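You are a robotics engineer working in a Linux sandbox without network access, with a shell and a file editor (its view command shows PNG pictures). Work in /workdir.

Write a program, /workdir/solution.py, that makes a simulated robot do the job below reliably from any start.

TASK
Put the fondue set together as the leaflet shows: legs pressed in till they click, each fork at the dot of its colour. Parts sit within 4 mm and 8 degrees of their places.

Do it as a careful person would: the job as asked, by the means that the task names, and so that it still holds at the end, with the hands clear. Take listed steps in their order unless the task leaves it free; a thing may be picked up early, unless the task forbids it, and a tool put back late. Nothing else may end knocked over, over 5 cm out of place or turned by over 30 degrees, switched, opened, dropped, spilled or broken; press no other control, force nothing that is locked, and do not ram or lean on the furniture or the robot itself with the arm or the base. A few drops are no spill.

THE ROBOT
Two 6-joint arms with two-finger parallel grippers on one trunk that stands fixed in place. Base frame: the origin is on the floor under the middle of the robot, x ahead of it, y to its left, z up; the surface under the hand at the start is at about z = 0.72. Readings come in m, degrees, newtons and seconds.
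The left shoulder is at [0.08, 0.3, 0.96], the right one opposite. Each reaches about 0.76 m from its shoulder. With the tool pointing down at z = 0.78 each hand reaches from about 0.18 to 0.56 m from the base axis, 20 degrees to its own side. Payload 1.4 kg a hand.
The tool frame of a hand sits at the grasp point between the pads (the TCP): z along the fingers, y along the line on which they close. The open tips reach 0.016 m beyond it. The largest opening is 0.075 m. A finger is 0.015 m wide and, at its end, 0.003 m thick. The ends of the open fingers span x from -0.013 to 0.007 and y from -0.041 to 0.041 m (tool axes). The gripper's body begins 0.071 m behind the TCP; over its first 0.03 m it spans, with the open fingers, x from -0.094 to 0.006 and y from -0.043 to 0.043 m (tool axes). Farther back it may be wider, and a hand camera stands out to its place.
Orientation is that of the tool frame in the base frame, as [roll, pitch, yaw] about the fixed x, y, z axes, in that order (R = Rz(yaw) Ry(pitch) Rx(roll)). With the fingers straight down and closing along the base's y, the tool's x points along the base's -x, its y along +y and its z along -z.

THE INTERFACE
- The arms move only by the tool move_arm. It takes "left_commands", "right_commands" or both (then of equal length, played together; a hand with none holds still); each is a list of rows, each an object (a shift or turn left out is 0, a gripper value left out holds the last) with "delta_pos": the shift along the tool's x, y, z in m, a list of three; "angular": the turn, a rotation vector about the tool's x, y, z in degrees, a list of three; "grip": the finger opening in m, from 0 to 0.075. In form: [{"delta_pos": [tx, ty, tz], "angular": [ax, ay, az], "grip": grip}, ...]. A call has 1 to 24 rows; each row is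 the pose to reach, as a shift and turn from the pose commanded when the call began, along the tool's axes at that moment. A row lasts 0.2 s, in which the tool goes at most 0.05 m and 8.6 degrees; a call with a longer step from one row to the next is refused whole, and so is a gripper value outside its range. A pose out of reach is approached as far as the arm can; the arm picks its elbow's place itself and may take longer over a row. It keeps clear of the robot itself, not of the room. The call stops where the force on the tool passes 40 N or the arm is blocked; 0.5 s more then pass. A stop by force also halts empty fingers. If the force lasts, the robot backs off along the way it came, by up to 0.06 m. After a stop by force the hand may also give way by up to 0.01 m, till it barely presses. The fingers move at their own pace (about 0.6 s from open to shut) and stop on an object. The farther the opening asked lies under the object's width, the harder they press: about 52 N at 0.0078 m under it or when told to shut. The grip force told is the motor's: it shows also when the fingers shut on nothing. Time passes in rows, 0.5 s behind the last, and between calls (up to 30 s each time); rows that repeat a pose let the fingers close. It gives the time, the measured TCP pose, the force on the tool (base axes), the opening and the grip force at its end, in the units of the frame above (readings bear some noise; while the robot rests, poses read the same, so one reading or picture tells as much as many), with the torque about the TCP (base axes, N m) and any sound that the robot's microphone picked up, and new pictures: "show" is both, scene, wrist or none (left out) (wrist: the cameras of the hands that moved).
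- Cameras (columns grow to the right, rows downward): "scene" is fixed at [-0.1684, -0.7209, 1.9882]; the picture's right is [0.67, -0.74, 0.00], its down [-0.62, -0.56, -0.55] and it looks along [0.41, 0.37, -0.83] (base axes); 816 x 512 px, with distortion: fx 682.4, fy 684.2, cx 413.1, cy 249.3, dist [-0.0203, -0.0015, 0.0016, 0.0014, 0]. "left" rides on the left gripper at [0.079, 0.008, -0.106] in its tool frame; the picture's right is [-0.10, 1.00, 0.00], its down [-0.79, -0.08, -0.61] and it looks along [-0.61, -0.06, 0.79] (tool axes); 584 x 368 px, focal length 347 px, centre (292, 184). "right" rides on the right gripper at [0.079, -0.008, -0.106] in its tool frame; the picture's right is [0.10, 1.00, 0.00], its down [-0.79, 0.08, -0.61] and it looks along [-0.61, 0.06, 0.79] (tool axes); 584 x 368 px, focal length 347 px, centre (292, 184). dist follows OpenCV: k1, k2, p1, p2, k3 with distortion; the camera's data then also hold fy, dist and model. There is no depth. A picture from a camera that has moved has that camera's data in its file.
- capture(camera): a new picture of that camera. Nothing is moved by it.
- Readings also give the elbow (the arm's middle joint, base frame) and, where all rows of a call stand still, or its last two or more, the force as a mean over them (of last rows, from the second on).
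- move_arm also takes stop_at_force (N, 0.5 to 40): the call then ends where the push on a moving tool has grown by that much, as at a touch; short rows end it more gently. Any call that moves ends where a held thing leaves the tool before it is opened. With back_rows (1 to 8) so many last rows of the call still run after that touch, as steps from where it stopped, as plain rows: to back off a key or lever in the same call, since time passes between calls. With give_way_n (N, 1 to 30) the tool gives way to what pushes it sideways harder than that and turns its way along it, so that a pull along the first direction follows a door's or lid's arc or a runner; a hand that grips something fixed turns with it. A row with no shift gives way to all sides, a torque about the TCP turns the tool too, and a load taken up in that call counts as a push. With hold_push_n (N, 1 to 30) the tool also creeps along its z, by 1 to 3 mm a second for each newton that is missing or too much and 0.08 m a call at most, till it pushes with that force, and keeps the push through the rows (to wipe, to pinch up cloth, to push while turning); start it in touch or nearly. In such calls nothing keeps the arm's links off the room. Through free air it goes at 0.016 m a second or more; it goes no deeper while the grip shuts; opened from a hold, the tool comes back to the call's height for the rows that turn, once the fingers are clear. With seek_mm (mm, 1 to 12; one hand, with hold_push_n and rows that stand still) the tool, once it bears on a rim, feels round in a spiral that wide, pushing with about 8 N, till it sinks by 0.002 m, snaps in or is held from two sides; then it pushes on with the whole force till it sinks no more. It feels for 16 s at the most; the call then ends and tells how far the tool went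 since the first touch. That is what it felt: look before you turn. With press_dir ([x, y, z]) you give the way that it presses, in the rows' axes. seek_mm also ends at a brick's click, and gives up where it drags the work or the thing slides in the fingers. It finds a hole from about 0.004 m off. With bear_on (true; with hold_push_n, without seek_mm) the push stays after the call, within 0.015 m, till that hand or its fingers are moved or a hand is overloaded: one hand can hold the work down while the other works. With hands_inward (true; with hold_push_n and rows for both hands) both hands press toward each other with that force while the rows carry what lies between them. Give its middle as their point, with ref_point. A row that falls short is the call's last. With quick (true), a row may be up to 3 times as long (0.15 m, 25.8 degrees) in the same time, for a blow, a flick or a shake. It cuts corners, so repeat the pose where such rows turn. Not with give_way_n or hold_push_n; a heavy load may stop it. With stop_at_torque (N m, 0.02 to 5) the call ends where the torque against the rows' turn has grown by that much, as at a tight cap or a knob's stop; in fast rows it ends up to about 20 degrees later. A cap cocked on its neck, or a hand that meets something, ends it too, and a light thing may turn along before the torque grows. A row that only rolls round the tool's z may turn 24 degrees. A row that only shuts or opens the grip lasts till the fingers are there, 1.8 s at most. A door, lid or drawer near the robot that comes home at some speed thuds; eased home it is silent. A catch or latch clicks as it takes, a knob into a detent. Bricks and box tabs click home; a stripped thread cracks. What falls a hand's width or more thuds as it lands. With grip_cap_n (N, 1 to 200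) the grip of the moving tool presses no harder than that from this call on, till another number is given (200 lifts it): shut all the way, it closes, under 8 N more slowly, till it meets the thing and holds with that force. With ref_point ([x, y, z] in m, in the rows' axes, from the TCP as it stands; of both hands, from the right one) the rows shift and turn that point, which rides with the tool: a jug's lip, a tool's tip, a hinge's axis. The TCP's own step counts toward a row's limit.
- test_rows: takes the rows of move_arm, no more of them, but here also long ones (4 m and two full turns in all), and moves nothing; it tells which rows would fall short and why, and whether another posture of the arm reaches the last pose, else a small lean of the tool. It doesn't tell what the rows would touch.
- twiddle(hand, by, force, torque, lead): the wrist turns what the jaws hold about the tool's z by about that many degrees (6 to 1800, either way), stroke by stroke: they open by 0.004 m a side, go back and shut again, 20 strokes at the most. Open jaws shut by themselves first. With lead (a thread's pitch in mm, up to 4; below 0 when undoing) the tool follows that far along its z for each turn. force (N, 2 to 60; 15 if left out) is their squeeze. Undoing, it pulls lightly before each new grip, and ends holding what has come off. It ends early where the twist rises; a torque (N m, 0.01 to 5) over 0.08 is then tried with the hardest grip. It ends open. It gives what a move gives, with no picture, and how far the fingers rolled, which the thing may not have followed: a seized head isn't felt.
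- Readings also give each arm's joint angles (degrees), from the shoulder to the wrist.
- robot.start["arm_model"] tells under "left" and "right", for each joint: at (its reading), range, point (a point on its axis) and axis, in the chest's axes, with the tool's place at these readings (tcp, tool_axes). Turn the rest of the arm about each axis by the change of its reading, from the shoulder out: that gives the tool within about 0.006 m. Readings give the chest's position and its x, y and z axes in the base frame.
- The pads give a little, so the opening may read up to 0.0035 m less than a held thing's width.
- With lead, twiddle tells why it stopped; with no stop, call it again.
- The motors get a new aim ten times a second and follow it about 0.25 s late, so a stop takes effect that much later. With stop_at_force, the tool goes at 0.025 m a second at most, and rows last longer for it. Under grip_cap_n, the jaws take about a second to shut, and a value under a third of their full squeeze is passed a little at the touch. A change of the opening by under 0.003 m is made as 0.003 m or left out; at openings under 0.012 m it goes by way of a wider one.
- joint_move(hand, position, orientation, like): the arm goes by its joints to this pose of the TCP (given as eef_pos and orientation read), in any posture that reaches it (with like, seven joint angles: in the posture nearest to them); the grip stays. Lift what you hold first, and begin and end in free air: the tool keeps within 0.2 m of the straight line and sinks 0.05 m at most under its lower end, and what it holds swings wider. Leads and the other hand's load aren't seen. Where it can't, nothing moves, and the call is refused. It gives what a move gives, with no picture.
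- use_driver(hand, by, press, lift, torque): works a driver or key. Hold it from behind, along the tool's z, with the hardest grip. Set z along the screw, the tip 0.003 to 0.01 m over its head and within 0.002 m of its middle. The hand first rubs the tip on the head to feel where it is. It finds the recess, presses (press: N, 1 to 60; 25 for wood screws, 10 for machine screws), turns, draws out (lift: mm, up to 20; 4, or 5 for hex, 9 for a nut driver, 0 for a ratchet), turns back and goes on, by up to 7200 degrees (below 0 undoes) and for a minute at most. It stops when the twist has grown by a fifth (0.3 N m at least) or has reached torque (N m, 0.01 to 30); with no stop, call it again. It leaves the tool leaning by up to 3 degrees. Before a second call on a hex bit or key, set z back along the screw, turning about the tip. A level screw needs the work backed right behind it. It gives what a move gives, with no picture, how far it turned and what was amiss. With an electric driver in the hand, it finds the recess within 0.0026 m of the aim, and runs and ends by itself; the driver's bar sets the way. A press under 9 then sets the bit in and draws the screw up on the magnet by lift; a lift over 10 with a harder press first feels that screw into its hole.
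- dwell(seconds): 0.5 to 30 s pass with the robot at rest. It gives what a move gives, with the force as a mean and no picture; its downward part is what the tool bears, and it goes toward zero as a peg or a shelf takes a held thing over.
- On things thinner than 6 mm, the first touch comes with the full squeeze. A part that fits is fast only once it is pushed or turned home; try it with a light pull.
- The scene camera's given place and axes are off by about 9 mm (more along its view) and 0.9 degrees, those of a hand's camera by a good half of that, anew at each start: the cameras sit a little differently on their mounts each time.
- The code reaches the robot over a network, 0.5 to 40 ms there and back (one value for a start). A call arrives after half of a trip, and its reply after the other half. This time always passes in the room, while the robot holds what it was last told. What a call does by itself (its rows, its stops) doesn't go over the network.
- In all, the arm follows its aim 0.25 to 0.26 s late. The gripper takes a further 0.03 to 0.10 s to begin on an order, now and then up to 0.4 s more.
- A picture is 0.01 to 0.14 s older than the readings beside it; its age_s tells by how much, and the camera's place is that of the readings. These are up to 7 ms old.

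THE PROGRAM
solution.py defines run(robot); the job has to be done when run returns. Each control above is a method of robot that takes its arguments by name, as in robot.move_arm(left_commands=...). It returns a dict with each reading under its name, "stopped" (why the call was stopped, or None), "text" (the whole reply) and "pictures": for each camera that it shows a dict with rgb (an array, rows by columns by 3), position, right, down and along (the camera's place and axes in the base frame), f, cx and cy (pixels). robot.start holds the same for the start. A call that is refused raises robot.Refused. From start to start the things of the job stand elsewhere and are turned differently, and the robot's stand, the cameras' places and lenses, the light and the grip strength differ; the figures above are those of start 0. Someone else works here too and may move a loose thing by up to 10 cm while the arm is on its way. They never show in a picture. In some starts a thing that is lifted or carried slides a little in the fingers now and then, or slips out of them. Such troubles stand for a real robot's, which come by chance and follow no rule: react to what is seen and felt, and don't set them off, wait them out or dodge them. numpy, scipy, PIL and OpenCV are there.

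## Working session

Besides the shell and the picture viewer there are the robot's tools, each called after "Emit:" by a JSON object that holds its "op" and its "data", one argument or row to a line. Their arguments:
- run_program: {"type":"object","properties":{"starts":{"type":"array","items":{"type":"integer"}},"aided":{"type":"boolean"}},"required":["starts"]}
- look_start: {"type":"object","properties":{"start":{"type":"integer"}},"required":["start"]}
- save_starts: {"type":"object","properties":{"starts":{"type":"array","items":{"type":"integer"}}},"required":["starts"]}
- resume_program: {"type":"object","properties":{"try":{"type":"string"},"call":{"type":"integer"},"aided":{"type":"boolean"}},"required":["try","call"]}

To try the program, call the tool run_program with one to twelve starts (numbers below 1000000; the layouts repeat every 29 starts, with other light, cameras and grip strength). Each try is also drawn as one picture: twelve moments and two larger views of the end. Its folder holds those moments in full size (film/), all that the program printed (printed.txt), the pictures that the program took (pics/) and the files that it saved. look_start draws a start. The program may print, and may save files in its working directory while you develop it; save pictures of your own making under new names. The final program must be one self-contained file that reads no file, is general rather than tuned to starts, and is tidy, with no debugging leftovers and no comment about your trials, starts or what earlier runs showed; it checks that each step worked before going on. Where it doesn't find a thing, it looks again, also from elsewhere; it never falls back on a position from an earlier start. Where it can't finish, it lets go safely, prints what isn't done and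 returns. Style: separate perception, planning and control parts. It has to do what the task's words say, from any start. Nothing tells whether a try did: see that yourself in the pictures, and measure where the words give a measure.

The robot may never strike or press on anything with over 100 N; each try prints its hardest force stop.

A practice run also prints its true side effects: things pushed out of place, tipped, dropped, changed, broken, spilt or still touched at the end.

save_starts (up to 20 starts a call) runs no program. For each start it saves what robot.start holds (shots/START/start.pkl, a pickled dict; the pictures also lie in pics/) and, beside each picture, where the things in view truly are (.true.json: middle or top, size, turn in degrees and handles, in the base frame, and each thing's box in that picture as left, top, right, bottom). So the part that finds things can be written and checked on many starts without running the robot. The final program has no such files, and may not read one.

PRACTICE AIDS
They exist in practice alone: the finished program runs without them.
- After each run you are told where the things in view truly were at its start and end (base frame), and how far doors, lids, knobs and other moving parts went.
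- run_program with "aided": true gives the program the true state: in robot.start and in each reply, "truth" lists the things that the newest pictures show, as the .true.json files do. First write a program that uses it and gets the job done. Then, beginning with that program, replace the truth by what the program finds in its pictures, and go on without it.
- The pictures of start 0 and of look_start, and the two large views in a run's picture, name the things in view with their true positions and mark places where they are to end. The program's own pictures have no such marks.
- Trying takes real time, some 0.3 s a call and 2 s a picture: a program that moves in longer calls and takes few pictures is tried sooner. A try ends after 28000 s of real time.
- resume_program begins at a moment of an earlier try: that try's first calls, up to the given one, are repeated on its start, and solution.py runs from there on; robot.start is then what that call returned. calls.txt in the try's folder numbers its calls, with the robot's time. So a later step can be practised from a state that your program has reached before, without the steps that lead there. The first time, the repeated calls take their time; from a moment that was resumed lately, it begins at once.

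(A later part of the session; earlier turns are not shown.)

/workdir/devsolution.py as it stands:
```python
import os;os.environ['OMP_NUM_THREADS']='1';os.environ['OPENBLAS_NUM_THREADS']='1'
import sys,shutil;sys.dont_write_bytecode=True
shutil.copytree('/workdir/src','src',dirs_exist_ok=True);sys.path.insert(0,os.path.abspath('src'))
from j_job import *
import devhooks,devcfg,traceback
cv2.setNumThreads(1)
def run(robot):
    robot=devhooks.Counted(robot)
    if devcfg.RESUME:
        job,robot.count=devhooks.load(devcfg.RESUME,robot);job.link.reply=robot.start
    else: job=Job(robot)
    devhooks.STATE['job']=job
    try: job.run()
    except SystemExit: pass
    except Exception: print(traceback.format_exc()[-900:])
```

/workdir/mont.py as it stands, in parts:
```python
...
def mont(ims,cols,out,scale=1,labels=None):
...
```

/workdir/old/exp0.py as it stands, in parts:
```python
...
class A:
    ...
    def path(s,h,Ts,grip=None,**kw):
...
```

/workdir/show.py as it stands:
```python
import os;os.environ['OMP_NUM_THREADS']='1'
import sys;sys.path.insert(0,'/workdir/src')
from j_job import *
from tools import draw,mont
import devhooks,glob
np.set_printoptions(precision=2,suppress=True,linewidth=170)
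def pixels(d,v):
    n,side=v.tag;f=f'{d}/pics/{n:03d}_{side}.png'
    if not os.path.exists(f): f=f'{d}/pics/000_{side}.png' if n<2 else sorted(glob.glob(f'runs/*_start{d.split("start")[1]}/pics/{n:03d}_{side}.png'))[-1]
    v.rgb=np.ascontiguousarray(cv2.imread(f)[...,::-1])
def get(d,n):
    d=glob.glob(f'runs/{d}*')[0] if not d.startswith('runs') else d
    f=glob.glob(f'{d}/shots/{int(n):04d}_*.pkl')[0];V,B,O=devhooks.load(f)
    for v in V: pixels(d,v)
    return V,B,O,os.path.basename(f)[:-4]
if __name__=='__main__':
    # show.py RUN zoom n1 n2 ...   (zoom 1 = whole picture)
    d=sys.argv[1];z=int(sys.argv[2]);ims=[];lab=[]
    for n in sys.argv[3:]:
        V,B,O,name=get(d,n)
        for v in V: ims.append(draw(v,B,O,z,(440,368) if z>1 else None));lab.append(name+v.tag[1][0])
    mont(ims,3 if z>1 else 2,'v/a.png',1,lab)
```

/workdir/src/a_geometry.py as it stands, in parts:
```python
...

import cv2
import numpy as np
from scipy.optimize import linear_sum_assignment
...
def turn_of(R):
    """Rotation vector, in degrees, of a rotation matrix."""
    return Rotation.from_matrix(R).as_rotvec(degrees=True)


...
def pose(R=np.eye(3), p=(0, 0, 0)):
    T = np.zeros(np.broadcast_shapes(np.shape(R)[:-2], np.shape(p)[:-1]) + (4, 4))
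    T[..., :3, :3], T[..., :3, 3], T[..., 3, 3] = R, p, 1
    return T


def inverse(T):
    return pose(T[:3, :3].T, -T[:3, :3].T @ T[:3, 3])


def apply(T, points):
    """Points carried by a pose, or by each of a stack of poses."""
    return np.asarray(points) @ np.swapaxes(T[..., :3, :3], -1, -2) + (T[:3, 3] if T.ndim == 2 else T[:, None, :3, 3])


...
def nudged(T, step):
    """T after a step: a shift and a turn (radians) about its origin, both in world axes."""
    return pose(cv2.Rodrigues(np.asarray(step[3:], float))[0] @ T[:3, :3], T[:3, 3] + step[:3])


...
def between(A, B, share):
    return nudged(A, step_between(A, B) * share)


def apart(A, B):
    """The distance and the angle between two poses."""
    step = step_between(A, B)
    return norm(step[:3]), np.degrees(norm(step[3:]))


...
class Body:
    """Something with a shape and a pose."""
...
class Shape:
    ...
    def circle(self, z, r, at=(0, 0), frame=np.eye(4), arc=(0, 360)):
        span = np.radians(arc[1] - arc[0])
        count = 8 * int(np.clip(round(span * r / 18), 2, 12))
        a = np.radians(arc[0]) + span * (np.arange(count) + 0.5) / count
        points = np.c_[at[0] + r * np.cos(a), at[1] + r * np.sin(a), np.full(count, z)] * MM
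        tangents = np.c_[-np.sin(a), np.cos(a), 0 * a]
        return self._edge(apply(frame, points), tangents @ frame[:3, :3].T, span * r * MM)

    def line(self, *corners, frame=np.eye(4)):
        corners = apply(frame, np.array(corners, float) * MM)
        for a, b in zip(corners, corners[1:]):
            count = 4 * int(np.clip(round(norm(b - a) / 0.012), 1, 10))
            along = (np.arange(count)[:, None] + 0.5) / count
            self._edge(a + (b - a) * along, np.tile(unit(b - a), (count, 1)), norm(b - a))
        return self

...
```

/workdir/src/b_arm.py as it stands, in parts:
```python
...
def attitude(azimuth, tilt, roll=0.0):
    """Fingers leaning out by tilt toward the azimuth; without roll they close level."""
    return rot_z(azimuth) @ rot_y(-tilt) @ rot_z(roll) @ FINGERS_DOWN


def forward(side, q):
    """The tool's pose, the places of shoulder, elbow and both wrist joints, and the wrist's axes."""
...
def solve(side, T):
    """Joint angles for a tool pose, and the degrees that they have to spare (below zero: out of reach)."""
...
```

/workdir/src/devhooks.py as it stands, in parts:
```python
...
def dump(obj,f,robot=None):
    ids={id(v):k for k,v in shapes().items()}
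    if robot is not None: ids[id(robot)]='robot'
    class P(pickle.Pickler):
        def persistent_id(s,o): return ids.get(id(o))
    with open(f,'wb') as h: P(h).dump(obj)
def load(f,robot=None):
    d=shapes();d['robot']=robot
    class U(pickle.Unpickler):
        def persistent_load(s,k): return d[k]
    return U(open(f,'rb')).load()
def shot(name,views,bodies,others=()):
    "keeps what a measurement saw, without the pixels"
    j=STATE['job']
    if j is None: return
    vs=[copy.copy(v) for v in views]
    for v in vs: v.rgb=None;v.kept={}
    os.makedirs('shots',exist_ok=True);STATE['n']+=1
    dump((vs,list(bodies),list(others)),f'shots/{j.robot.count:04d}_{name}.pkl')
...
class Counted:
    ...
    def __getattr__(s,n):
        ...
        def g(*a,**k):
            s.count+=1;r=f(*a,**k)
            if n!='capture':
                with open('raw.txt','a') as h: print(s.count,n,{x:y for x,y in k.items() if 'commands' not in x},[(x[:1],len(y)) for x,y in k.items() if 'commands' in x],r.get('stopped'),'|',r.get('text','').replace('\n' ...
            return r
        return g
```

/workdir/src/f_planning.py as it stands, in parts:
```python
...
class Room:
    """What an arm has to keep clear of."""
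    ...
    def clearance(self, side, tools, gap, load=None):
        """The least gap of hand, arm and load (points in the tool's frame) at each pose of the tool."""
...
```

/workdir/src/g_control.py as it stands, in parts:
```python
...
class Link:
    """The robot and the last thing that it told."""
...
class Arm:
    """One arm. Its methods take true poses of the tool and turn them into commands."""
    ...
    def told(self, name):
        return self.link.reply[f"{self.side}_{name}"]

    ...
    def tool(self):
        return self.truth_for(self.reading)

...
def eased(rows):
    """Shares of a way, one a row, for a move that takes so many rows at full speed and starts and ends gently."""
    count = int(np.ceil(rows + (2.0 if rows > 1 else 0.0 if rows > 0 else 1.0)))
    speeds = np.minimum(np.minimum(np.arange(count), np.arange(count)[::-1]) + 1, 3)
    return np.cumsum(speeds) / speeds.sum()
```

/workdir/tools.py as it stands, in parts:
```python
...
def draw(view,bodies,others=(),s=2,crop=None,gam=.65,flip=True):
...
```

```bash
cd /workdir && cat runs/011_start17/log.txt runs/011_start2/log.txt; grep -E "hold_push|^(5[89]|6[0-2]) " runs/011_start17/raw.txt | cut -c1-900; ls runs/011_start2/shots; python3 show.py 011_start2 2 $(ls runs/011_start2/shots | grep inspect | cut -c1-4)
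```

```text
[47] missing []
[48] CHECKPOINT survey cpu 44 t 102
[48] ==== burner right 0.19 from [612.9,-308.0,729.3] lean 20.62 grip [-4.4,0.0,26.5] open 71.80
[52] inspect burner 0.72 moved [-2.5,2.6,-1.8] tilt 1.02 bias [2.2,2.6,-1.8]
[55] inspect burner 0.68 moved [1.8,2.0,-1.5] tilt 0.85 bias [3.9,4.0,-2.8]
[57] at grip [0.9,-0.0,-0.4] [-4.5,-0.5,0.9]
[58] gap 51.00 51.80 59.10 [-4.0,-0.2,1.3]
[60] measure 1 0.69 slid [0.0,0.3,0.4] [0.1,0.2,-0.1] bias [3.9,4.0,-2.8] gap 51.00
[66] measure 2 0.73 slid [0.1,0.1,0.1] [-0.1,0.3,0.0] bias [-0.6,-1.3,0.8] gap 51.00
[66] hover [-5.1,-5.9,25.0] tilt 0.90
[69] settled [0.2,0.1,9.0] tilt 0.15 [-1.1,-0.9,0.7]
[71] measure 2 0.72 slid [0.0,0.1,-0.1] [-0.2,-0.0,0.2] bias [-0.5,-1.5,0.6] gap 51.00
[71] hover [0.1,-0.1,8.8] tilt 0.19
[71] settled [0.1,-0.1,8.8] tilt 0.19 [-1.1,-0.9,0.7]
[72] pressed [0.5,0.9,5.5] tilt 0.19 [-1.7,-1.6,-0.1]
[73] sought [2.5,-1.2,-0.4] tilt 0.93 [-1.0,-1.1,8.1]
[75] measure 2 0.69 slid [0.9,-0.1,-0.6] [0.1,1.6,0.0] bias [-1.4,0.9,1.1] gap 51.00
[75] down [0.8,0.6,0.3] tilt 0.95
[80] PLACED burner 0.70 [0.9,0.4,-0.0] tilt 0.59 yaw 30.95
[81] CHECKPOINT burner cpu 50 t 158
[81] ==== tin right 1.54 from [300.7,-318.0,729.3] lean 10.40 grip [-2.9,0.0,42.8] open 62.70
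[86] inspect tin 0.74 moved [-1.7,7.4,-0.3] tilt 0.45 bias [-1.5,1.4,-0.0]
[89] inspect tin 0.72 moved [-0.4,-0.1,0.8] tilt 0.71 bias [-2.0,0.4,1.3]
[91] at grip [-0.8,-0.2,-0.2] [2.0,0.1,0.6]
[92] gap 41.30 42.70 59.20 [0.2,0.3,0.5]
[94] measure 1 0.67 slid [-0.1,0.1,0.3] [0.1,0.7,-0.0] bias [-2.0,0.4,1.3] gap 41.30
[101] measure 2 0.69 slid [-0.2,-0.2,0.7] [0.4,0.4,-0.2] bias [-1.9,-0.4,0.7] gap 41.30
[101] hover [-94.2,-189.4,11.2] tilt 0.95
[47] missing []
[48] CHECKPOINT survey cpu 42 t 99
[48] ==== burner right 6.02 from [629.0,-115.5,726.6] lean 48.32 grip [-14.1,0.0,30.6] open 62.80
[52] inspect burner 0.77 moved [-7.2,-1.1,-0.2] tilt 13.97 bias [-1.2,-0.9,0.2]
[55] inspect burner 0.32 moved [-0.1,-0.3,-1.6] tilt 20.09 bias [-1.2,-0.9,0.2]
58 move_arm {} [('r', 1)] None | t: 114.0 ; left_eef_pos: [0.3228, 0.4466, 1.0293] ; left_orientation: [-179.9, 19.3, -151.8] ; left_force: [0.6, -0.1, -0.1] ; left_mean force: [-0.04, 0.21, 0.14] ; left_wrist_torque: [-0.01, 0.0, 0.0] ; left_finger_gap: 0.0751 ; left_grip_force: 0.0 ; left_joint angles: [-29.3, -1.1, 0.0, 94.3, 67.5, 89.6, -1.0] ; left_elbow: [0.073, 0.3072, 1.224] ; right_eef_pos: [0.6073, -0.3062, 0.7568] ; right_orientation: [175.6, 22.3, 171.3] ; right_force: [-4.0, -0.2, 1.3] ; right_mean force: [-2.55, -0.04, 0.99] ; right_wrist_torque: [0.05, -0.04, -0.02] ; right_finger_gap: 0.051 ; right_grip_force: 59.1 ; right_joint angles: [-1.7, 63.6, 0.0, 59.1, 34.6, 88.3, 6.5] ; right_elbow: [0.316, -0.3079, 1.0769] ; right joints allow a turn about the tool's z of: [110.0, -120.0] ; chest position: [0.0001, -0.0, 0.96] ; chest axes: [[1.0, 0.0, 0.0], [0.0, 1.0, 0.0], [0.
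59 move_arm {} [('r', 5)] None | t: 115.6 ; left_eef_pos: [0.3228, 0.4466, 1.0293] ; left_orientation: [-179.9, 19.3, -151.8] ; left_force: [1.1, 0.4, -0.3] ; left_wrist_torque: [-0.01, -0.04, -0.01] ; left_finger_gap: 0.0751 ; left_grip_force: 0.1 ; left_joint angles: [-29.3, -1.1, 0.0, 94.3, 67.5, 89.6, -1.0] ; left_elbow: [0.073, 0.3072, 1.224] ; right_eef_pos: [0.6061, -0.3069, 0.7769] ; right_orientation: [175.6, 21.9, 171.2] ; right_force: [0.7, 0.3, -0.9] ; right_wrist_torque: [-0.01, -0.03, 0.0] ; right_finger_gap: 0.051 ; right_grip_force: 58.8 ; right_joint angles: [-1.8, 62.0, 0.0, 57.4, 38.4, 88.3, 6.5] ; right_elbow: [0.3129, -0.3079, 1.084] ; right joints allow a turn about the tool's z of: [110.0, -120.0] ; chest position: [0.0001, -0.0, 0.96] ; chest axes: [[1.0, 0.0, 0.0], [0.0, 1.0, 0.0], [0.0, 0.0, 1.0]]
61 move_arm {} [('r', 7)] None | t: 119.0 ; left_eef_pos: [0.3228, 0.4466, 1.0293] ; left_orientation: [-179.9, 19.3, -151.8] ; left_force: [0.3, 0.7, 0.8] ; left_wrist_torque: [0.05, -0.01, -0.01] ; left_finger_gap: 0.0751 ; left_grip_force: 0.0 ; left_joint angles: [-29.3, -1.1, 0.0, 94.3, 67.5, 89.6, -1.0] ; left_elbow: [0.073, 0.3072, 1.224] ; right_eef_pos: [0.607, -0.3064, 0.8885] ; right_orientation: [175.6, 22.1, 171.2] ; right_force: [-1.9, 0.4, -1.0] ; right_wrist_torque: [0.02, -0.07, 0.0] ; right_finger_gap: 0.051 ; right_grip_force: 58.6 ; right_joint angles: [-1.7, 58.5, 0.0, 38.6, 60.4, 88.3, 6.5] ; right_elbow: [0.3051, -0.3071, 1.098] ; right joints allow a turn about the tool's z of: [110.0, -120.0] ; chest position: [0.0001, -0.0, 0.96] ; chest axes: [[1.0, 0.0, 0.0], [0.0, 1.0, 0.0], [0.0, 0.0, 1.0]]
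62 move_arm {} [('r', 9)] None | t: 121.4 ; left_eef_pos: [0.3228, 0.4466, 1.0293] ; left_orientation: [-179.9, 19.3, -151.8] ; left_force: [-0.3, -0.3, -0.3] ; left_wrist_torque: [0.03, -0.04, 0.02] ; left_finger_gap: 0.0751 ; left_grip_force: 0.1 ; left_joint angles: [-29.3, -1.1, 0.0, 94.3, 67.5, 89.6, -1.0] ; left_elbow: [0.073, 0.3072, 1.224] ; right_eef_pos: [0.4946, -0.305, 0.8885] ; right_orientation: [175.7, 21.6, 171.2] ; right_force: [3.4, -0.1, -0.8] ; right_wrist_torque: [0.02, 0.0, -0.01] ; right_finger_gap: 0.051 ; right_grip_force: 59.1 ; right_joint angles: [-2.0, 27.6, 0.0, 91.4, 39.1, 88.2, 6.4] ; right_elbow: [0.202, -0.3051, 1.1942] ; right joints allow a turn about the tool's z of: [110.0, -130.0] ; chest position: [0.0001, -0.0, 0.96] ; chest axes: [[1.0, 0.0, 0.0], [0.0, 1.0, 0.0], [0.0, 0.0, 1.0]]
72 move_arm {'hold_push_n': 3, 'press_dir': [0.3558585822754227, 0.0017489134242935883, 0.9345381804521206]} [('r', 3)] None | t: 134.6 ; left_eef_pos: [0.3193, -0.0116, 0.8363] ; left_orientation: [-179.8, 49.7, 128.7] ; left_force: [0.1, -0.2, 0.4] ; left_mean force: [0.54, 0.24, 0.0] ; left_wrist_torque: [0.0, -0.02, -0.01] ; left_finger_gap: 0.0751 ; left_grip_force: 0.1 ; left_joint angles: [49.8, 14.3, 0.0, 138.5, -22.4, 88.7, -1.0] ; left_elbow: [0.1151, 0.2351, 1.216] ; right_eef_pos: [0.4121, -0.1032, 0.7807] ; right_orientation: [175.3, 22.4, -155.6] ; right_force: [-1.7, -1.6, -0.1] ; right_mean force: [-1.08, -0.94, 0.64] ; right_wrist_torque: [-0.02, 0.02, -0.01] ; right_finger_gap: 0.051 ; right_grip_force: 58.7 ; right_joint angles: [27.5, 32.2, 0.0, 112.3, 13.0, 86.5, 2.9] ; right_elbow: [0.2021, -0.2261, 1.183] ; right joints allow a turn about the tool's z of: [120.0, -
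73 move_arm {'hold_push_n': 8, 'press_dir': [0.3558343758041204, 0.0017778007750391721, 0.9345473430599953], 'seek_mm': 4} [('r', 3)] None | t: 151.9 ; left_eef_pos: [0.3192, -0.0117, 0.8363] ; left_orientation: [-179.8, 49.7, 128.7] ; left_force: [0.9, -0.2, -0.1] ; left_mean force: [0.18, 0.12, 0.15] ; left_wrist_torque: [-0.02, 0.02, -0.05] ; left_finger_gap: 0.0751 ; left_grip_force: 0.0 ; left_joint angles: [49.8, 14.3, 0.0, 138.5, -22.5, 88.7, -1.0] ; left_elbow: [0.1151, 0.2351, 1.216] ; right_eef_pos: [0.414, -0.1057, 0.7749] ; right_orientation: [174.7, 22.9, -156.0] ; right_force: [-1.0, -1.1, 8.1] ; right_mean force: [-1.47, -1.6, 8.86] ; right_wrist_torque: [0.07, -0.21, 0.02] ; right_finger_gap: 0.051 ; right_grip_force: 59.3 ; right_joint angles: [26.7, 32.8, 0.0, 113.1, 10.9, 85.8, 2.5] ; right_elbow: [0.2061, -0.2269, 1.182] ; right joints allow a turn about the tool's z 
0047_survey.pkl
0052_inspect.pkl
0055_inspect.pkl
```

View /workdir/v/a.png

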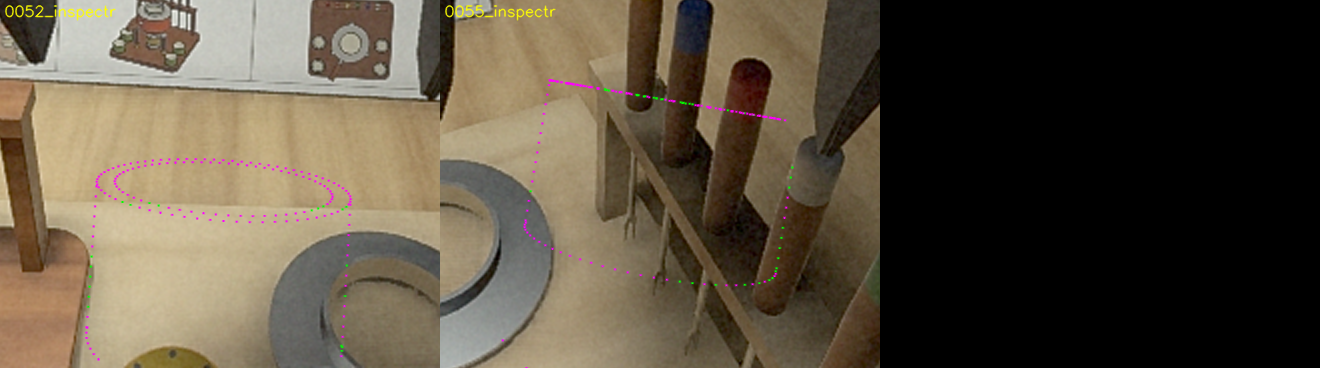

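```bash
cd /workdir && ls runs/011_start2/pics | grep png | tail -5; tail -5 runs/011_start2/calls.txt; grep -E "^7[23] " runs/011_start17/raw.txt | sed 's/.*chest axes/../'; sed -n 1p runs/011_start17/raw.txt | sed 's/.*chest axes/../'
```

```text
052_right.png
055_right.png
057_right.png
064_right.png
068_right.png
51 112.1 s move_arm
52 112.1 s capture
53 113.0 s move_arm
54 114.5 s move_arm
55 114.5 s capture
..: [[1.0, 0.0, 0.0], [0.0, 1.0, 0.0], [0.0, 0.0, 1.0]]
..: [[1.0, 0.0, 0.0002], [0.0, 1.0, 0.0], [-0.0002, 0.0, 1.0]]
..: [[1.0, 0.0, 0.0], [0.0, 1.0, 0.0], [0.0, 0.0, 1.0]]
```

```bash
cd /workdir && grep -E "^73 " runs/011_start17/raw.txt | cut -c880-; python3 - <<'E'
def sub(f,a,b,n=1):
    s=open(f).read();assert a in s,(f,a);open(f,'w').write(s.replace(a,b,n))
sub('src/a_geometry.py','    return pose(T[:3, :3].T, -T[:3, :3].T @ T[:3, 3])','    return np.linalg.inv(T)')
sub('src/devhooks.py',"for v in vs: v.rgb=None;v.kept={}","import cv2\n    for v in vs: v.rgb=cv2.imencode('.png',v.rgb)[1];v.kept={}")
sub('src/devhooks.py',"r.get('text','').replace('\\n',' ; ')","' ; '.join(l for l in r.get('text','').split('\\n') if not any(w in l[:40] for w in ('chest','elbow','joints allow','joint angles','wrist_torque','orientation')))")
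s=open('show.py').read();a=s.index('def pixels');b=s.index('def get');open('show.py','w').write(s[:a]+"def pixels(d,v): v.rgb=cv2.imdecode(v.rgb,1)\n"+s[b:])
E
python3 - <<'E'
import sys;sys.path.insert(0,'/workdir')
from show import *
ims=[]
for n,p in((52,64),(55,68)):
    V,B,O=devhooks.load(glob.glob(f'runs/011_start2/shots/00{n}*')[0]);V[0].rgb=np.ascontiguousarray(cv2.imread(f'runs/011_start2/pics/0{p}_right.png')[...,::-1]);ims.append(draw(V[0],B,O,1))
mont(ims,2,'v/a.png')
E
```

```text
n about the tool's z of: [120.0, -120.0] ; the right tool went since the first touch: [0.001, -0.0004, 0.0002] ; chest position: [-0.0001, -0.0, 0.96] ; chest axes: [[1.0, 0.0, 0.0002], [0.0, 1.0, 0.0], [-0.0002, 0.0, 1.0]]
```

View /workdir/v/a.png

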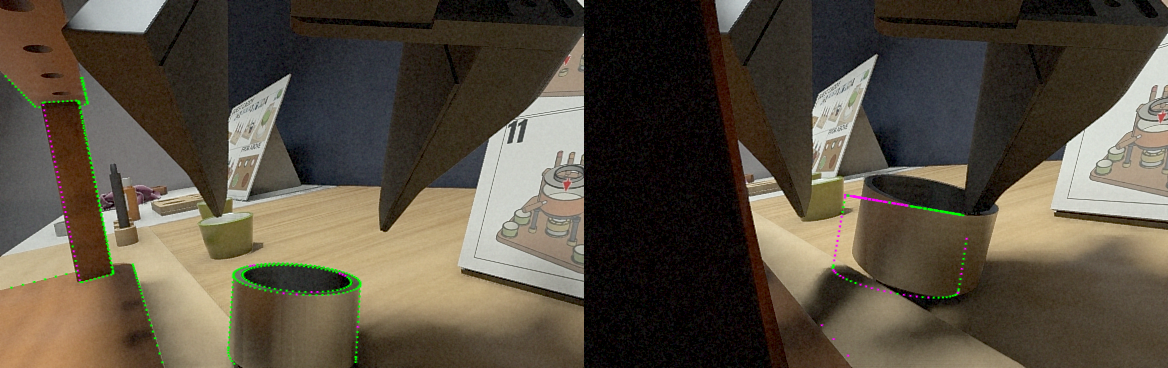

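```bash
cd /workdir && grep -E "^5[0134] " runs/011_start2/raw.txt | sed 's/left_eef.*right_eef/right_eef/; s/; right_elbow.*//' ; python3 - <<'E'
import sys;sys.path.insert(0,'/workdir')
from show import *
for n in (52,55):
    V,B,O=devhooks.load(glob.glob(f'runs/011_start2/shots/00{n}*')[0]);v=V[0];tool=v.pose@v.screens[0][1]
    print(tool[:3,3],apply(inverse(tool),B[0].place+B[0].pose[:3,2]*.03)*1000,turn_of(B[0].pose[:3,:3]), Room([Body(BASE_BULK,B[1].pose)]).clearance('right',tool[None],.063))
E
```

```text
50 move_arm {} [('r', 9)] None | t: 107.2 ; right_eef_pos: [0.3811, -0.6128, 1.0304] ; right_orientation: [-179.8, 29.7, 135.6] ; right_force: [-2.7, 2.5, -1.5] ; right_wrist_torque: [0.02, 0.02, -0.02] ; right_finger_gap: 0.063 ; right_grip_force: 0.1 ; right_joint angles: [-44.2, 22.7, 0.0, 67.9, 59.7, 90.3, 0.2] 
51 move_arm {} [('r', 22)] None | t: 112.1 ; right_eef_pos: [0.6341, -0.1271, 0.7864] ; right_orientation: [160.8, 43.2, -135.4] ; right_force: [2.9, 1.0, -0.7] ; right_wrist_torque: [0.0, 0.0, -0.05] ; right_finger_gap: 0.063 ; right_grip_force: 0.1 ; right_joint angles: [8.3, 80.8, 0.0, 23.9, 50.0, 49.6, -34.6] 
53 move_arm {} [('r', 1)] None | t: 113.0 ; right_eef_pos: [0.6315, -0.1245, 0.7887] ; right_orientation: [163.3, 44.7, -133.4] ; right_force: [-3.8, -0.4, 1.5] ; right_wrist_torque: [0.0, 0.04, 0.04] ; right_finger_gap: 0.063 ; right_grip_force: 0.1 ; right_joint angles: [8.7, 73.7, 0.0, 38.1, 40.6, 50.2, -34.7] 
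54 move_arm {} [('r', 5)] None | t: 114.5 ; right_eef_pos: [0.6218, -0.1246, 0.757] ; right_orientation: [161.0, 42.4, -134.8] ; right_force: [-5.4, -0.8, 1.6] ; right_wrist_torque: [-0.05, -0.01, 0.02] ; right_finger_gap: 0.063 ; right_grip_force: 0.2 ; right_joint angles: [8.8, 76.9, 0.0, 38.3, 40.3, 50.1, -34.8] 
[ 0.63 -0.13  0.79] [19.31 -0.3  34.14] [-0.48 13.96 -0.51] [0.]
[ 0.62 -0.13  0.76] [-5.7  -8.71 17.29] [ 0.63 20.08 -1.05] [-0.01]
```

```bash
cd /workdir && cat > solution.py <<'E'
import os;os.environ['OMP_NUM_THREADS']='1'
import sys,pickle;sys.path.insert(0,'/workdir/src')
from g_control import *
def run(robot):
    rng=np.random.default_rng(1);link=Link(robot);a=Arm(link,'right');L=[]
    def play(cs,tag):
        for f in range(0,len(cs),24):
            st=a.play(cs[f:f+24]);L.append((tag,a.command,a.reading,a.force,np.array(a.told('wrist_torque')),np.array(a.told('joint angles')),st,len(cs[f:f+24])))
    def to(T,pace,tag):
        d,an=apart(a.command,T);play([between(a.command,T,s) for s in eased(max(d/pace,an/4))],tag)
    for P in (pose(attitude(25,20),(.42,-.12,.95)),pose(attitude(10,50),(.66,-.25,.99)),pose(attitude(-10,10),(.3,-.35,.97))):
        to(P,.03,'go')
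        for n in range(70):
            size=rng.choice([.0015,.004,.01,.025]);d=rng.normal(size=3)*size
            T=nudged(a.command,np.r_[d-.3*(a.command[:3,3]-P[:3,3])*size/.025,rng.normal(size=3)*size*.7])
            to(T,rng.choice([.004,.012]),'small')
    pickle.dump(L,open('lag.pkl','wb'))
E
```

```text
(no output)
```

Emit:
{"op": "run_program", "data": {
  "starts": [2,31,33]
}}

```text
start 2: the program ran to its end; ended at 302 s after 213 calls; force stops 0; side effects: none; picture: runs/012_start2/film.png
truly, at the start (base frame, m): fondue base middle [0.43, -0.106, 0.799], turned -89.0 degrees; fondue burner middle [0.625, -0.116, 0.741], turned -64.0 degrees; fuel tin middle [0.276, -0.304, 0.747], turned 138.0 degrees; burner cover middle [0.467, -0.306, 0.742], turned -89.0 degrees; flame snuffer middle [0.361, -0.297, 0.742], turned 100.0 degrees; pot ring middle [0.341, -0.422, 0.736], turned -89.0 degrees; fondue pot middle [0.34, 0.299, 0.767], turned 144.0 degrees; splash guard middle [0.518, -0.426, 0.741], turned -89.0 degrees; sauce cup middle [0.308, 0.09, 0.746], turned 85.0 degrees; sauce cup middle [0.409, 0.097, 0.746], turned -89.0 degrees; sauce cup middle [0.658, 0.084, 0.737], turned 120.0 degrees; sauce cup middle [0.697, 0.272, 0.737], turned -136.0 degrees; red fondue fork middle [0.412, -0.534, 0.835], turned -89.0 degrees; orange fondue fork middle [0.304, -0.535, 0.835], turned -89.0 degrees; yellow fondue fork middle [0.484, -0.533, 0.835], turned -89.0 degrees; green fondue fork middle [0.34, -0.534, 0.835], turned -89.0 degrees
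truly, at the end (base frame, m): fondue base middle [0.43, -0.106, 0.799], turned -89.0 degrees; fondue burner middle [0.625, -0.116, 0.741], turned -64.0 degrees; fuel tin middle [0.276, -0.304, 0.747], turned 138.0 degrees; burner cover middle [0.467, -0.306, 0.742], turned -89.0 degrees; flame snuffer middle [0.361, -0.297, 0.742], turned 100.0 degrees; pot ring middle [0.341, -0.422, 0.736], turned -89.0 degrees; fondue pot middle [0.34, 0.299, 0.767], turned 144.0 degrees; splash guard middle [0.518, -0.426, 0.741], turned -89.0 degrees; sauce cup middle [0.308, 0.09, 0.746], turned 85.0 degrees; sauce cup middle [0.409, 0.097, 0.746], turned -89.0 degrees; sauce cup middle [0.658, 0.084, 0.737], turned 120.0 degrees; sauce cup middle [0.697, 0.272, 0.737], turned -136.0 degrees; red fondue fork middle [0.412, -0.534, 0.835], turned -89.0 degrees; orange fondue fork middle [0.304, -0.535, 0.835], turned -89.0 degrees; yellow fondue fork middle [0.484, -0.533, 0.835], turned -89.0 degrees; green fondue fork middle [0.34, -0.534, 0.835], turned -89.0 degrees

start 31: the program ran to its end; ended at 301 s after 213 calls; force stops 0; side effects: none; picture: runs/012_start31/film.png
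truly, at the start (base frame, m): fondue base middle [0.43, -0.106, 0.799], turned -89.0 degrees; fondue burner middle [0.625, -0.116, 0.741], turned -64.0 degrees; fuel tin middle [0.276, -0.304, 0.747], turned 138.0 degrees; burner cover middle [0.467, -0.306, 0.742], turned -89.0 degrees; flame snuffer middle [0.361, -0.297, 0.742], turned 100.0 degrees; pot ring middle [0.341, -0.422, 0.736], turned -89.0 degrees; fondue pot middle [0.34, 0.299, 0.767], turned 144.0 degrees; splash guard middle [0.518, -0.426, 0.741], turned -89.0 degrees; sauce cup middle [0.308, 0.09, 0.746], turned 85.0 degrees; sauce cup middle [0.409, 0.097, 0.746], turned -89.0 degrees; sauce cup middle [0.658, 0.084, 0.737], turned 120.0 degrees; sauce cup middle [0.697, 0.272, 0.737], turned -136.0 degrees; red fondue fork middle [0.412, -0.534, 0.835], turned -89.0 degrees; orange fondue fork middle [0.304, -0.535, 0.835], turned -89.0 degrees; yellow fondue fork middle [0.484, -0.533, 0.835], turned -89.0 degrees; green fondue fork middle [0.34, -0.534, 0.835], turned -89.0 degrees
truly, at the end (base frame, m): fondue base middle [0.43, -0.106, 0.799], turned -89.0 degrees; fondue burner middle [0.625, -0.116, 0.741], turned -64.0 degrees; fuel tin middle [0.276, -0.304, 0.747], turned 138.0 degrees; burner cover middle [0.467, -0.306, 0.742], turned -89.0 degrees; flame snuffer middle [0.361, -0.297, 0.742], turned 100.0 degrees; pot ring middle [0.341, -0.422, 0.736], turned -89.0 degrees; fondue pot middle [0.34, 0.299, 0.767], turned 144.0 degrees; splash guard middle [0.518, -0.426, 0.741], turned -89.0 degrees; sauce cup middle [0.308, 0.09, 0.746], turned 85.0 degrees; sauce cup middle [0.409, 0.097, 0.746], turned -89.0 degrees; sauce cup middle [0.658, 0.084, 0.737], turned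 120.0 degrees; sauce cup middle [0.697, 0.272, 0.737], turned -136.0 degrees; red fondue fork middle [0.412, -0.534, 0.835], turned -89.0 degrees; orange fondue fork middle [0.304, -0.535, 0.835], turned -89.0 degrees; yellow fondue fork middle [0.484, -0.533, 0.835], turned -89.0 degrees; green fondue fork middle [0.34, -0.534, 0.835], turned -89.0 degrees

start 33: the program ran to its end; ended at 308 s after 213 calls; force stops 0; side effects: none; picture: runs/012_start33/film.png
truly, at the start (base frame, m): fondue base middle [0.426, -0.108, 0.799], turned -89.0 degrees; fondue burner middle [0.465, -0.416, 0.744], turned -174.0 degrees; fuel tin middle [0.311, -0.308, 0.747], turned 83.0 degrees; burner cover middle [0.557, -0.334, 0.742], turned -34.0 degrees; flame snuffer middle [0.373, -0.308, 0.742], turned -89.0 degrees; pot ring middle [0.337, -0.424, 0.736], turned -89.0 degrees; fondue pot middle [0.423, 0.298, 0.767], turned 114.0 degrees; splash guard middle [0.584, -0.462, 0.741], turned 177.0 degrees; sauce cup middle [0.274, 0.14, 0.746], turned 9.0 degrees; sauce cup middle [0.363, 0.113, 0.746], turned -177.0 degrees; sauce cup middle [0.562, 0.111, 0.746], turned -147.0 degrees; sauce cup middle [0.707, -0.078, 0.737], turned 18.0 degrees; red fondue fork middle [0.409, -0.535, 0.835], turned -89.0 degrees; orange fondue fork middle [0.301, -0.536, 0.835], turned -89.0 degrees; yellow fondue fork middle [0.481, -0.534, 0.835], turned -89.0 degrees; green fondue fork middle [0.337, -0.536, 0.835], turned -89.0 degrees
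truly, at the end (base frame, m): fondue base middle [0.426, -0.108, 0.799], turned -89.0 degrees; fondue burner middle [0.465, -0.416, 0.744], turned -174.0 degrees; fuel tin middle [0.311, -0.308, 0.747], turned 83.0 degrees; burner cover middle [0.557, -0.334, 0.742], turned -34.0 degrees; flame snuffer middle [0.373, -0.308, 0.742], turned -89.0 degrees; pot ring middle [0.337, -0.424, 0.736], turned -89.0 degrees; fondue pot middle [0.423, 0.298, 0.767], turned 114.0 degrees; splash guard middle [0.584, -0.462, 0.741], turned 177.0 degrees; sauce cup middle [0.274, 0.14, 0.746], turned 9.0 degrees; sauce cup middle [0.363, 0.113, 0.746], turned -177.0 degrees; sauce cup middle [0.562, 0.111, 0.746], turned -147.0 degrees; sauce cup middle [0.707, -0.078, 0.737], turned 18.0 degrees; red fondue fork middle [0.409, -0.535, 0.835], turned -89.0 degrees; orange fondue fork middle [0.301, -0.536, 0.835], turned -89.0 degrees; yellow fondue fork middle [0.481, -0.534, 0.835], turned -89.0 degrees; green fondue fork middle [0.337, -0.536, 0.835], turned -89.0 degrees
```

```bash
cd /workdir && cp devsolution.py solution.py; cat > lag1.py <<'E'
from show import *
S=(2,31,33);W,H=220,200;im=np.full((H*3,W*6,3),255,np.uint8)
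for r,s in enumerate(S):
    L=pickle.load(open(f'runs/012_start{s}/lag.pkl','rb')) if (pickle:=__import__('pickle')) else 0
    qc=np.array([solve('right',l[1])[0] for l in L]);q=np.array([solve('right',l[2])[0] for l in L]);lag=qc-q;dq=np.diff(q,axis=0,prepend=q[:1])
    print(s,'b+',[round(np.median(lag[dq[:,j]>.5,j]),2) for j in range(6)],'b-',[round(np.median(lag[dq[:,j]<-.5,j]),2) for j in range(6)],'sd',[round(np.std(lag[dq[:,j]>.5,j]),2) for j in range(6)])
    for j in range(6):
        cv2.line(im,(j*W+W//2,r*H),(j*W+W//2,r*H+H),(200,200,200));cv2.line(im,(j*W,r*H+H//2),(j*W+W,r*H+H//2),(200,200,200));cv2.rectangle(im,(j*W,r*H),(j*W+W,r*H+H),0)
        sc=80/np.abs(lag[5:,j]).max();cv2.putText(im,f'J{j+1} {80/sc:.2f}',(j*W+4,r*H+14),0,.45,0)
        for k in range(len(L)): cv2.circle(im,(int(j*W+W/2+np.arcsinh(dq[k,j]*3)*25),int(r*H+H/2-lag[k,j]*sc)),2,[(255,0,0),(0,150,0),(0,0,255)][min(k//71,2)],-1)
cv2.imwrite('v/a.png',im)
E
python3 lag1.py | sed 's/np.float64//g'
```

```text
2 b+ [(0.04), (0.19), (-0.16), (0.31), (0.26), (0.23)] b- [(-0.03), (-0.1), (-0.31), (-0.18), (-0.32), (-0.31)] sd [(0.1), (0.26), (0.31), (0.38), (0.18), (0.16)]
31 b+ [(-0.01), (0.25), (-0.22), (0.27), (0.29), (0.26)] b- [(-0.06), (-0.07), (-0.36), (-0.2), (-0.22), (-0.28)] sd [(0.13), (0.26), (0.41), (0.35), (0.15), (0.19)]
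33 b+ [(0.03), (0.25), (-0.01), (0.19), (0.24), (0.28)] b- [(-0.08), (-0.09), (-0.2), (-0.25), (-0.25), (-0.18)] sd [(0.09), (0.25), (0.36), (0.33), (0.16), (0.17)]
```

View /workdir/v/a.png

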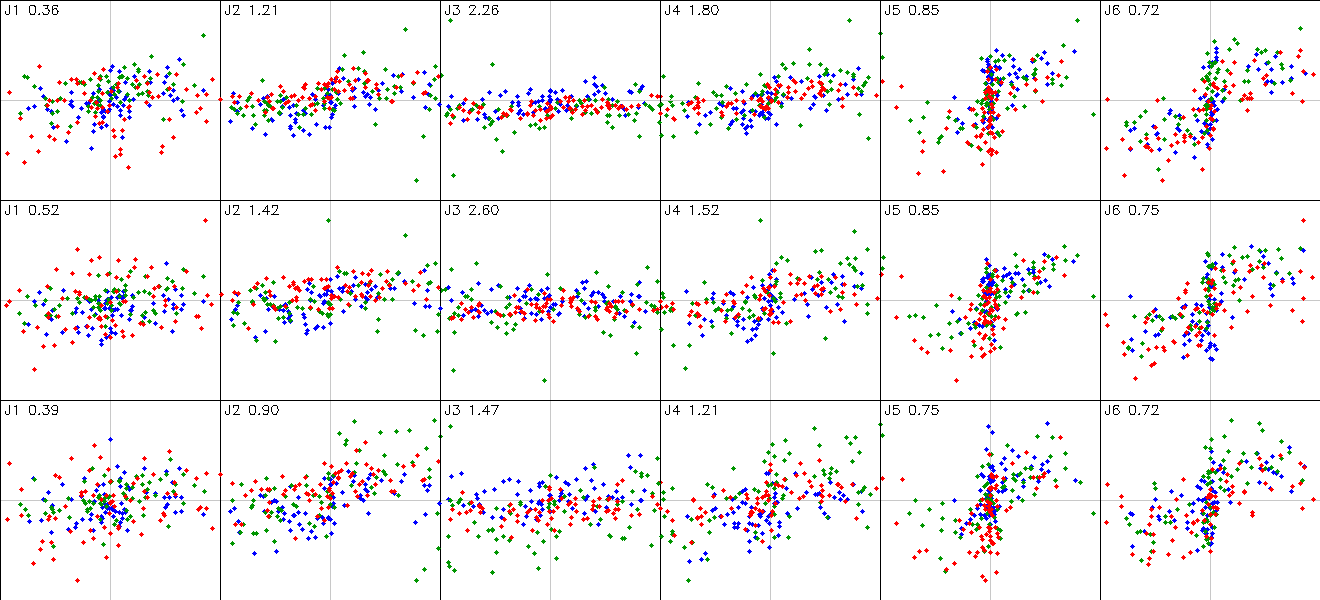

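```bash
cd /workdir && cat > lag2.py <<'E'
from show import *
import pickle
from scipy.optimize import least_squares
D=[]
for s in (2,31,33):
    L=pickle.load(open(f'runs/012_start{s}/lag.pkl','rb'))
    qc=np.array([solve('right',l[1])[0] for l in L]);q=np.array([solve('right',l[2])[0] for l in L]);rows=np.array([l[7] for l in L])
    D.append((qc,q,rows,np.array([l[2] for l in L]),np.array([l[3] for l in L])))
def predict(b,g,qc,q,w=.05):
    P=q.copy();sag=np.zeros(6);st=np.zeros(6)
    for k in range(1,len(q)):
        d=qc[k]-qc[k-1];st=np.clip(st+d,-b,b);P[k]=qc[k]-sag-st
        sag=sag+g*(P[k]-q[k])
    return P
def err(b,g):
    E=[]
    for qc,q,rows,R,F in D:
        P=predict(b,g,qc,q);e=(forward('right',P)[0][:,:3,3]-R[:,:3,3])*1000
        ok=(np.abs(np.diff(qc,axis=0,prepend=qc[:1])).max(1)/rows<1.5)&(np.arange(len(q))%71>3);E.append(e[ok])
    return np.vstack(E)
for g in (1,.6,.3,.15):
    print(g,'none',err(np.zeros(6),g).std(0),end=' ')
    r=least_squares(lambda b:err(np.abs(b),g).ravel(),[.04,.15,.1,.25,.25,.25],diff_step=.1,max_nfev=10);print('backlash',err(np.abs(r.x),g).std(0),np.abs(r.x))
b=np.abs(r.x)
for qc,q,rows,R,F in D[:1]:
    e=(forward('right',predict(b,.3,qc,q))[0][:,:3,3]-R[:,:3,3])*1000;dq=np.abs(np.diff(qc,axis=0,prepend=qc[:1])).max(1)
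    for lo,hi in ((0,.3),(.3,.7),(.7,1.2),(1.2,2),(2,3),(3,5),(5,50)):
        m=(dq/rows>lo)&(dq/rows<=hi)&(np.arange(len(q))%71>3);print(lo,m.sum(),e[m].std(0))
E
python3 lag2.py
```

```text
1 none [1.1  0.84 1.25] backlash [0.75 0.68 0.94] [0.04 0.15 0.08 0.21 0.23 0.28]
0.6 none [0.99 0.79 1.13] backlash [0.66 0.62 0.82] [0.04 0.16 0.08 0.21 0.24 0.25]
0.3 none [0.95 0.78 1.1 ] backlash [0.63 0.6  0.78] [0.04 0.16 0.08 0.22 0.26 0.26]
0.15 none [0.94 0.77 1.11] backlash [0.62 0.6  0.77] [0.04 0.17 0.08 0.22 0.27 0.26]
0 25 [0.51 0.39 0.67]
0.3 89 [0.48 0.49 0.78]
0.7 40 [0.47 0.48 0.5 ]
1.2 34 [0.56 0.54 0.8 ]
2 8 [0.41 0.71 0.36]
3 4 [0.19 0.16 0.48]
5 1 [0. 0. 0.]
```

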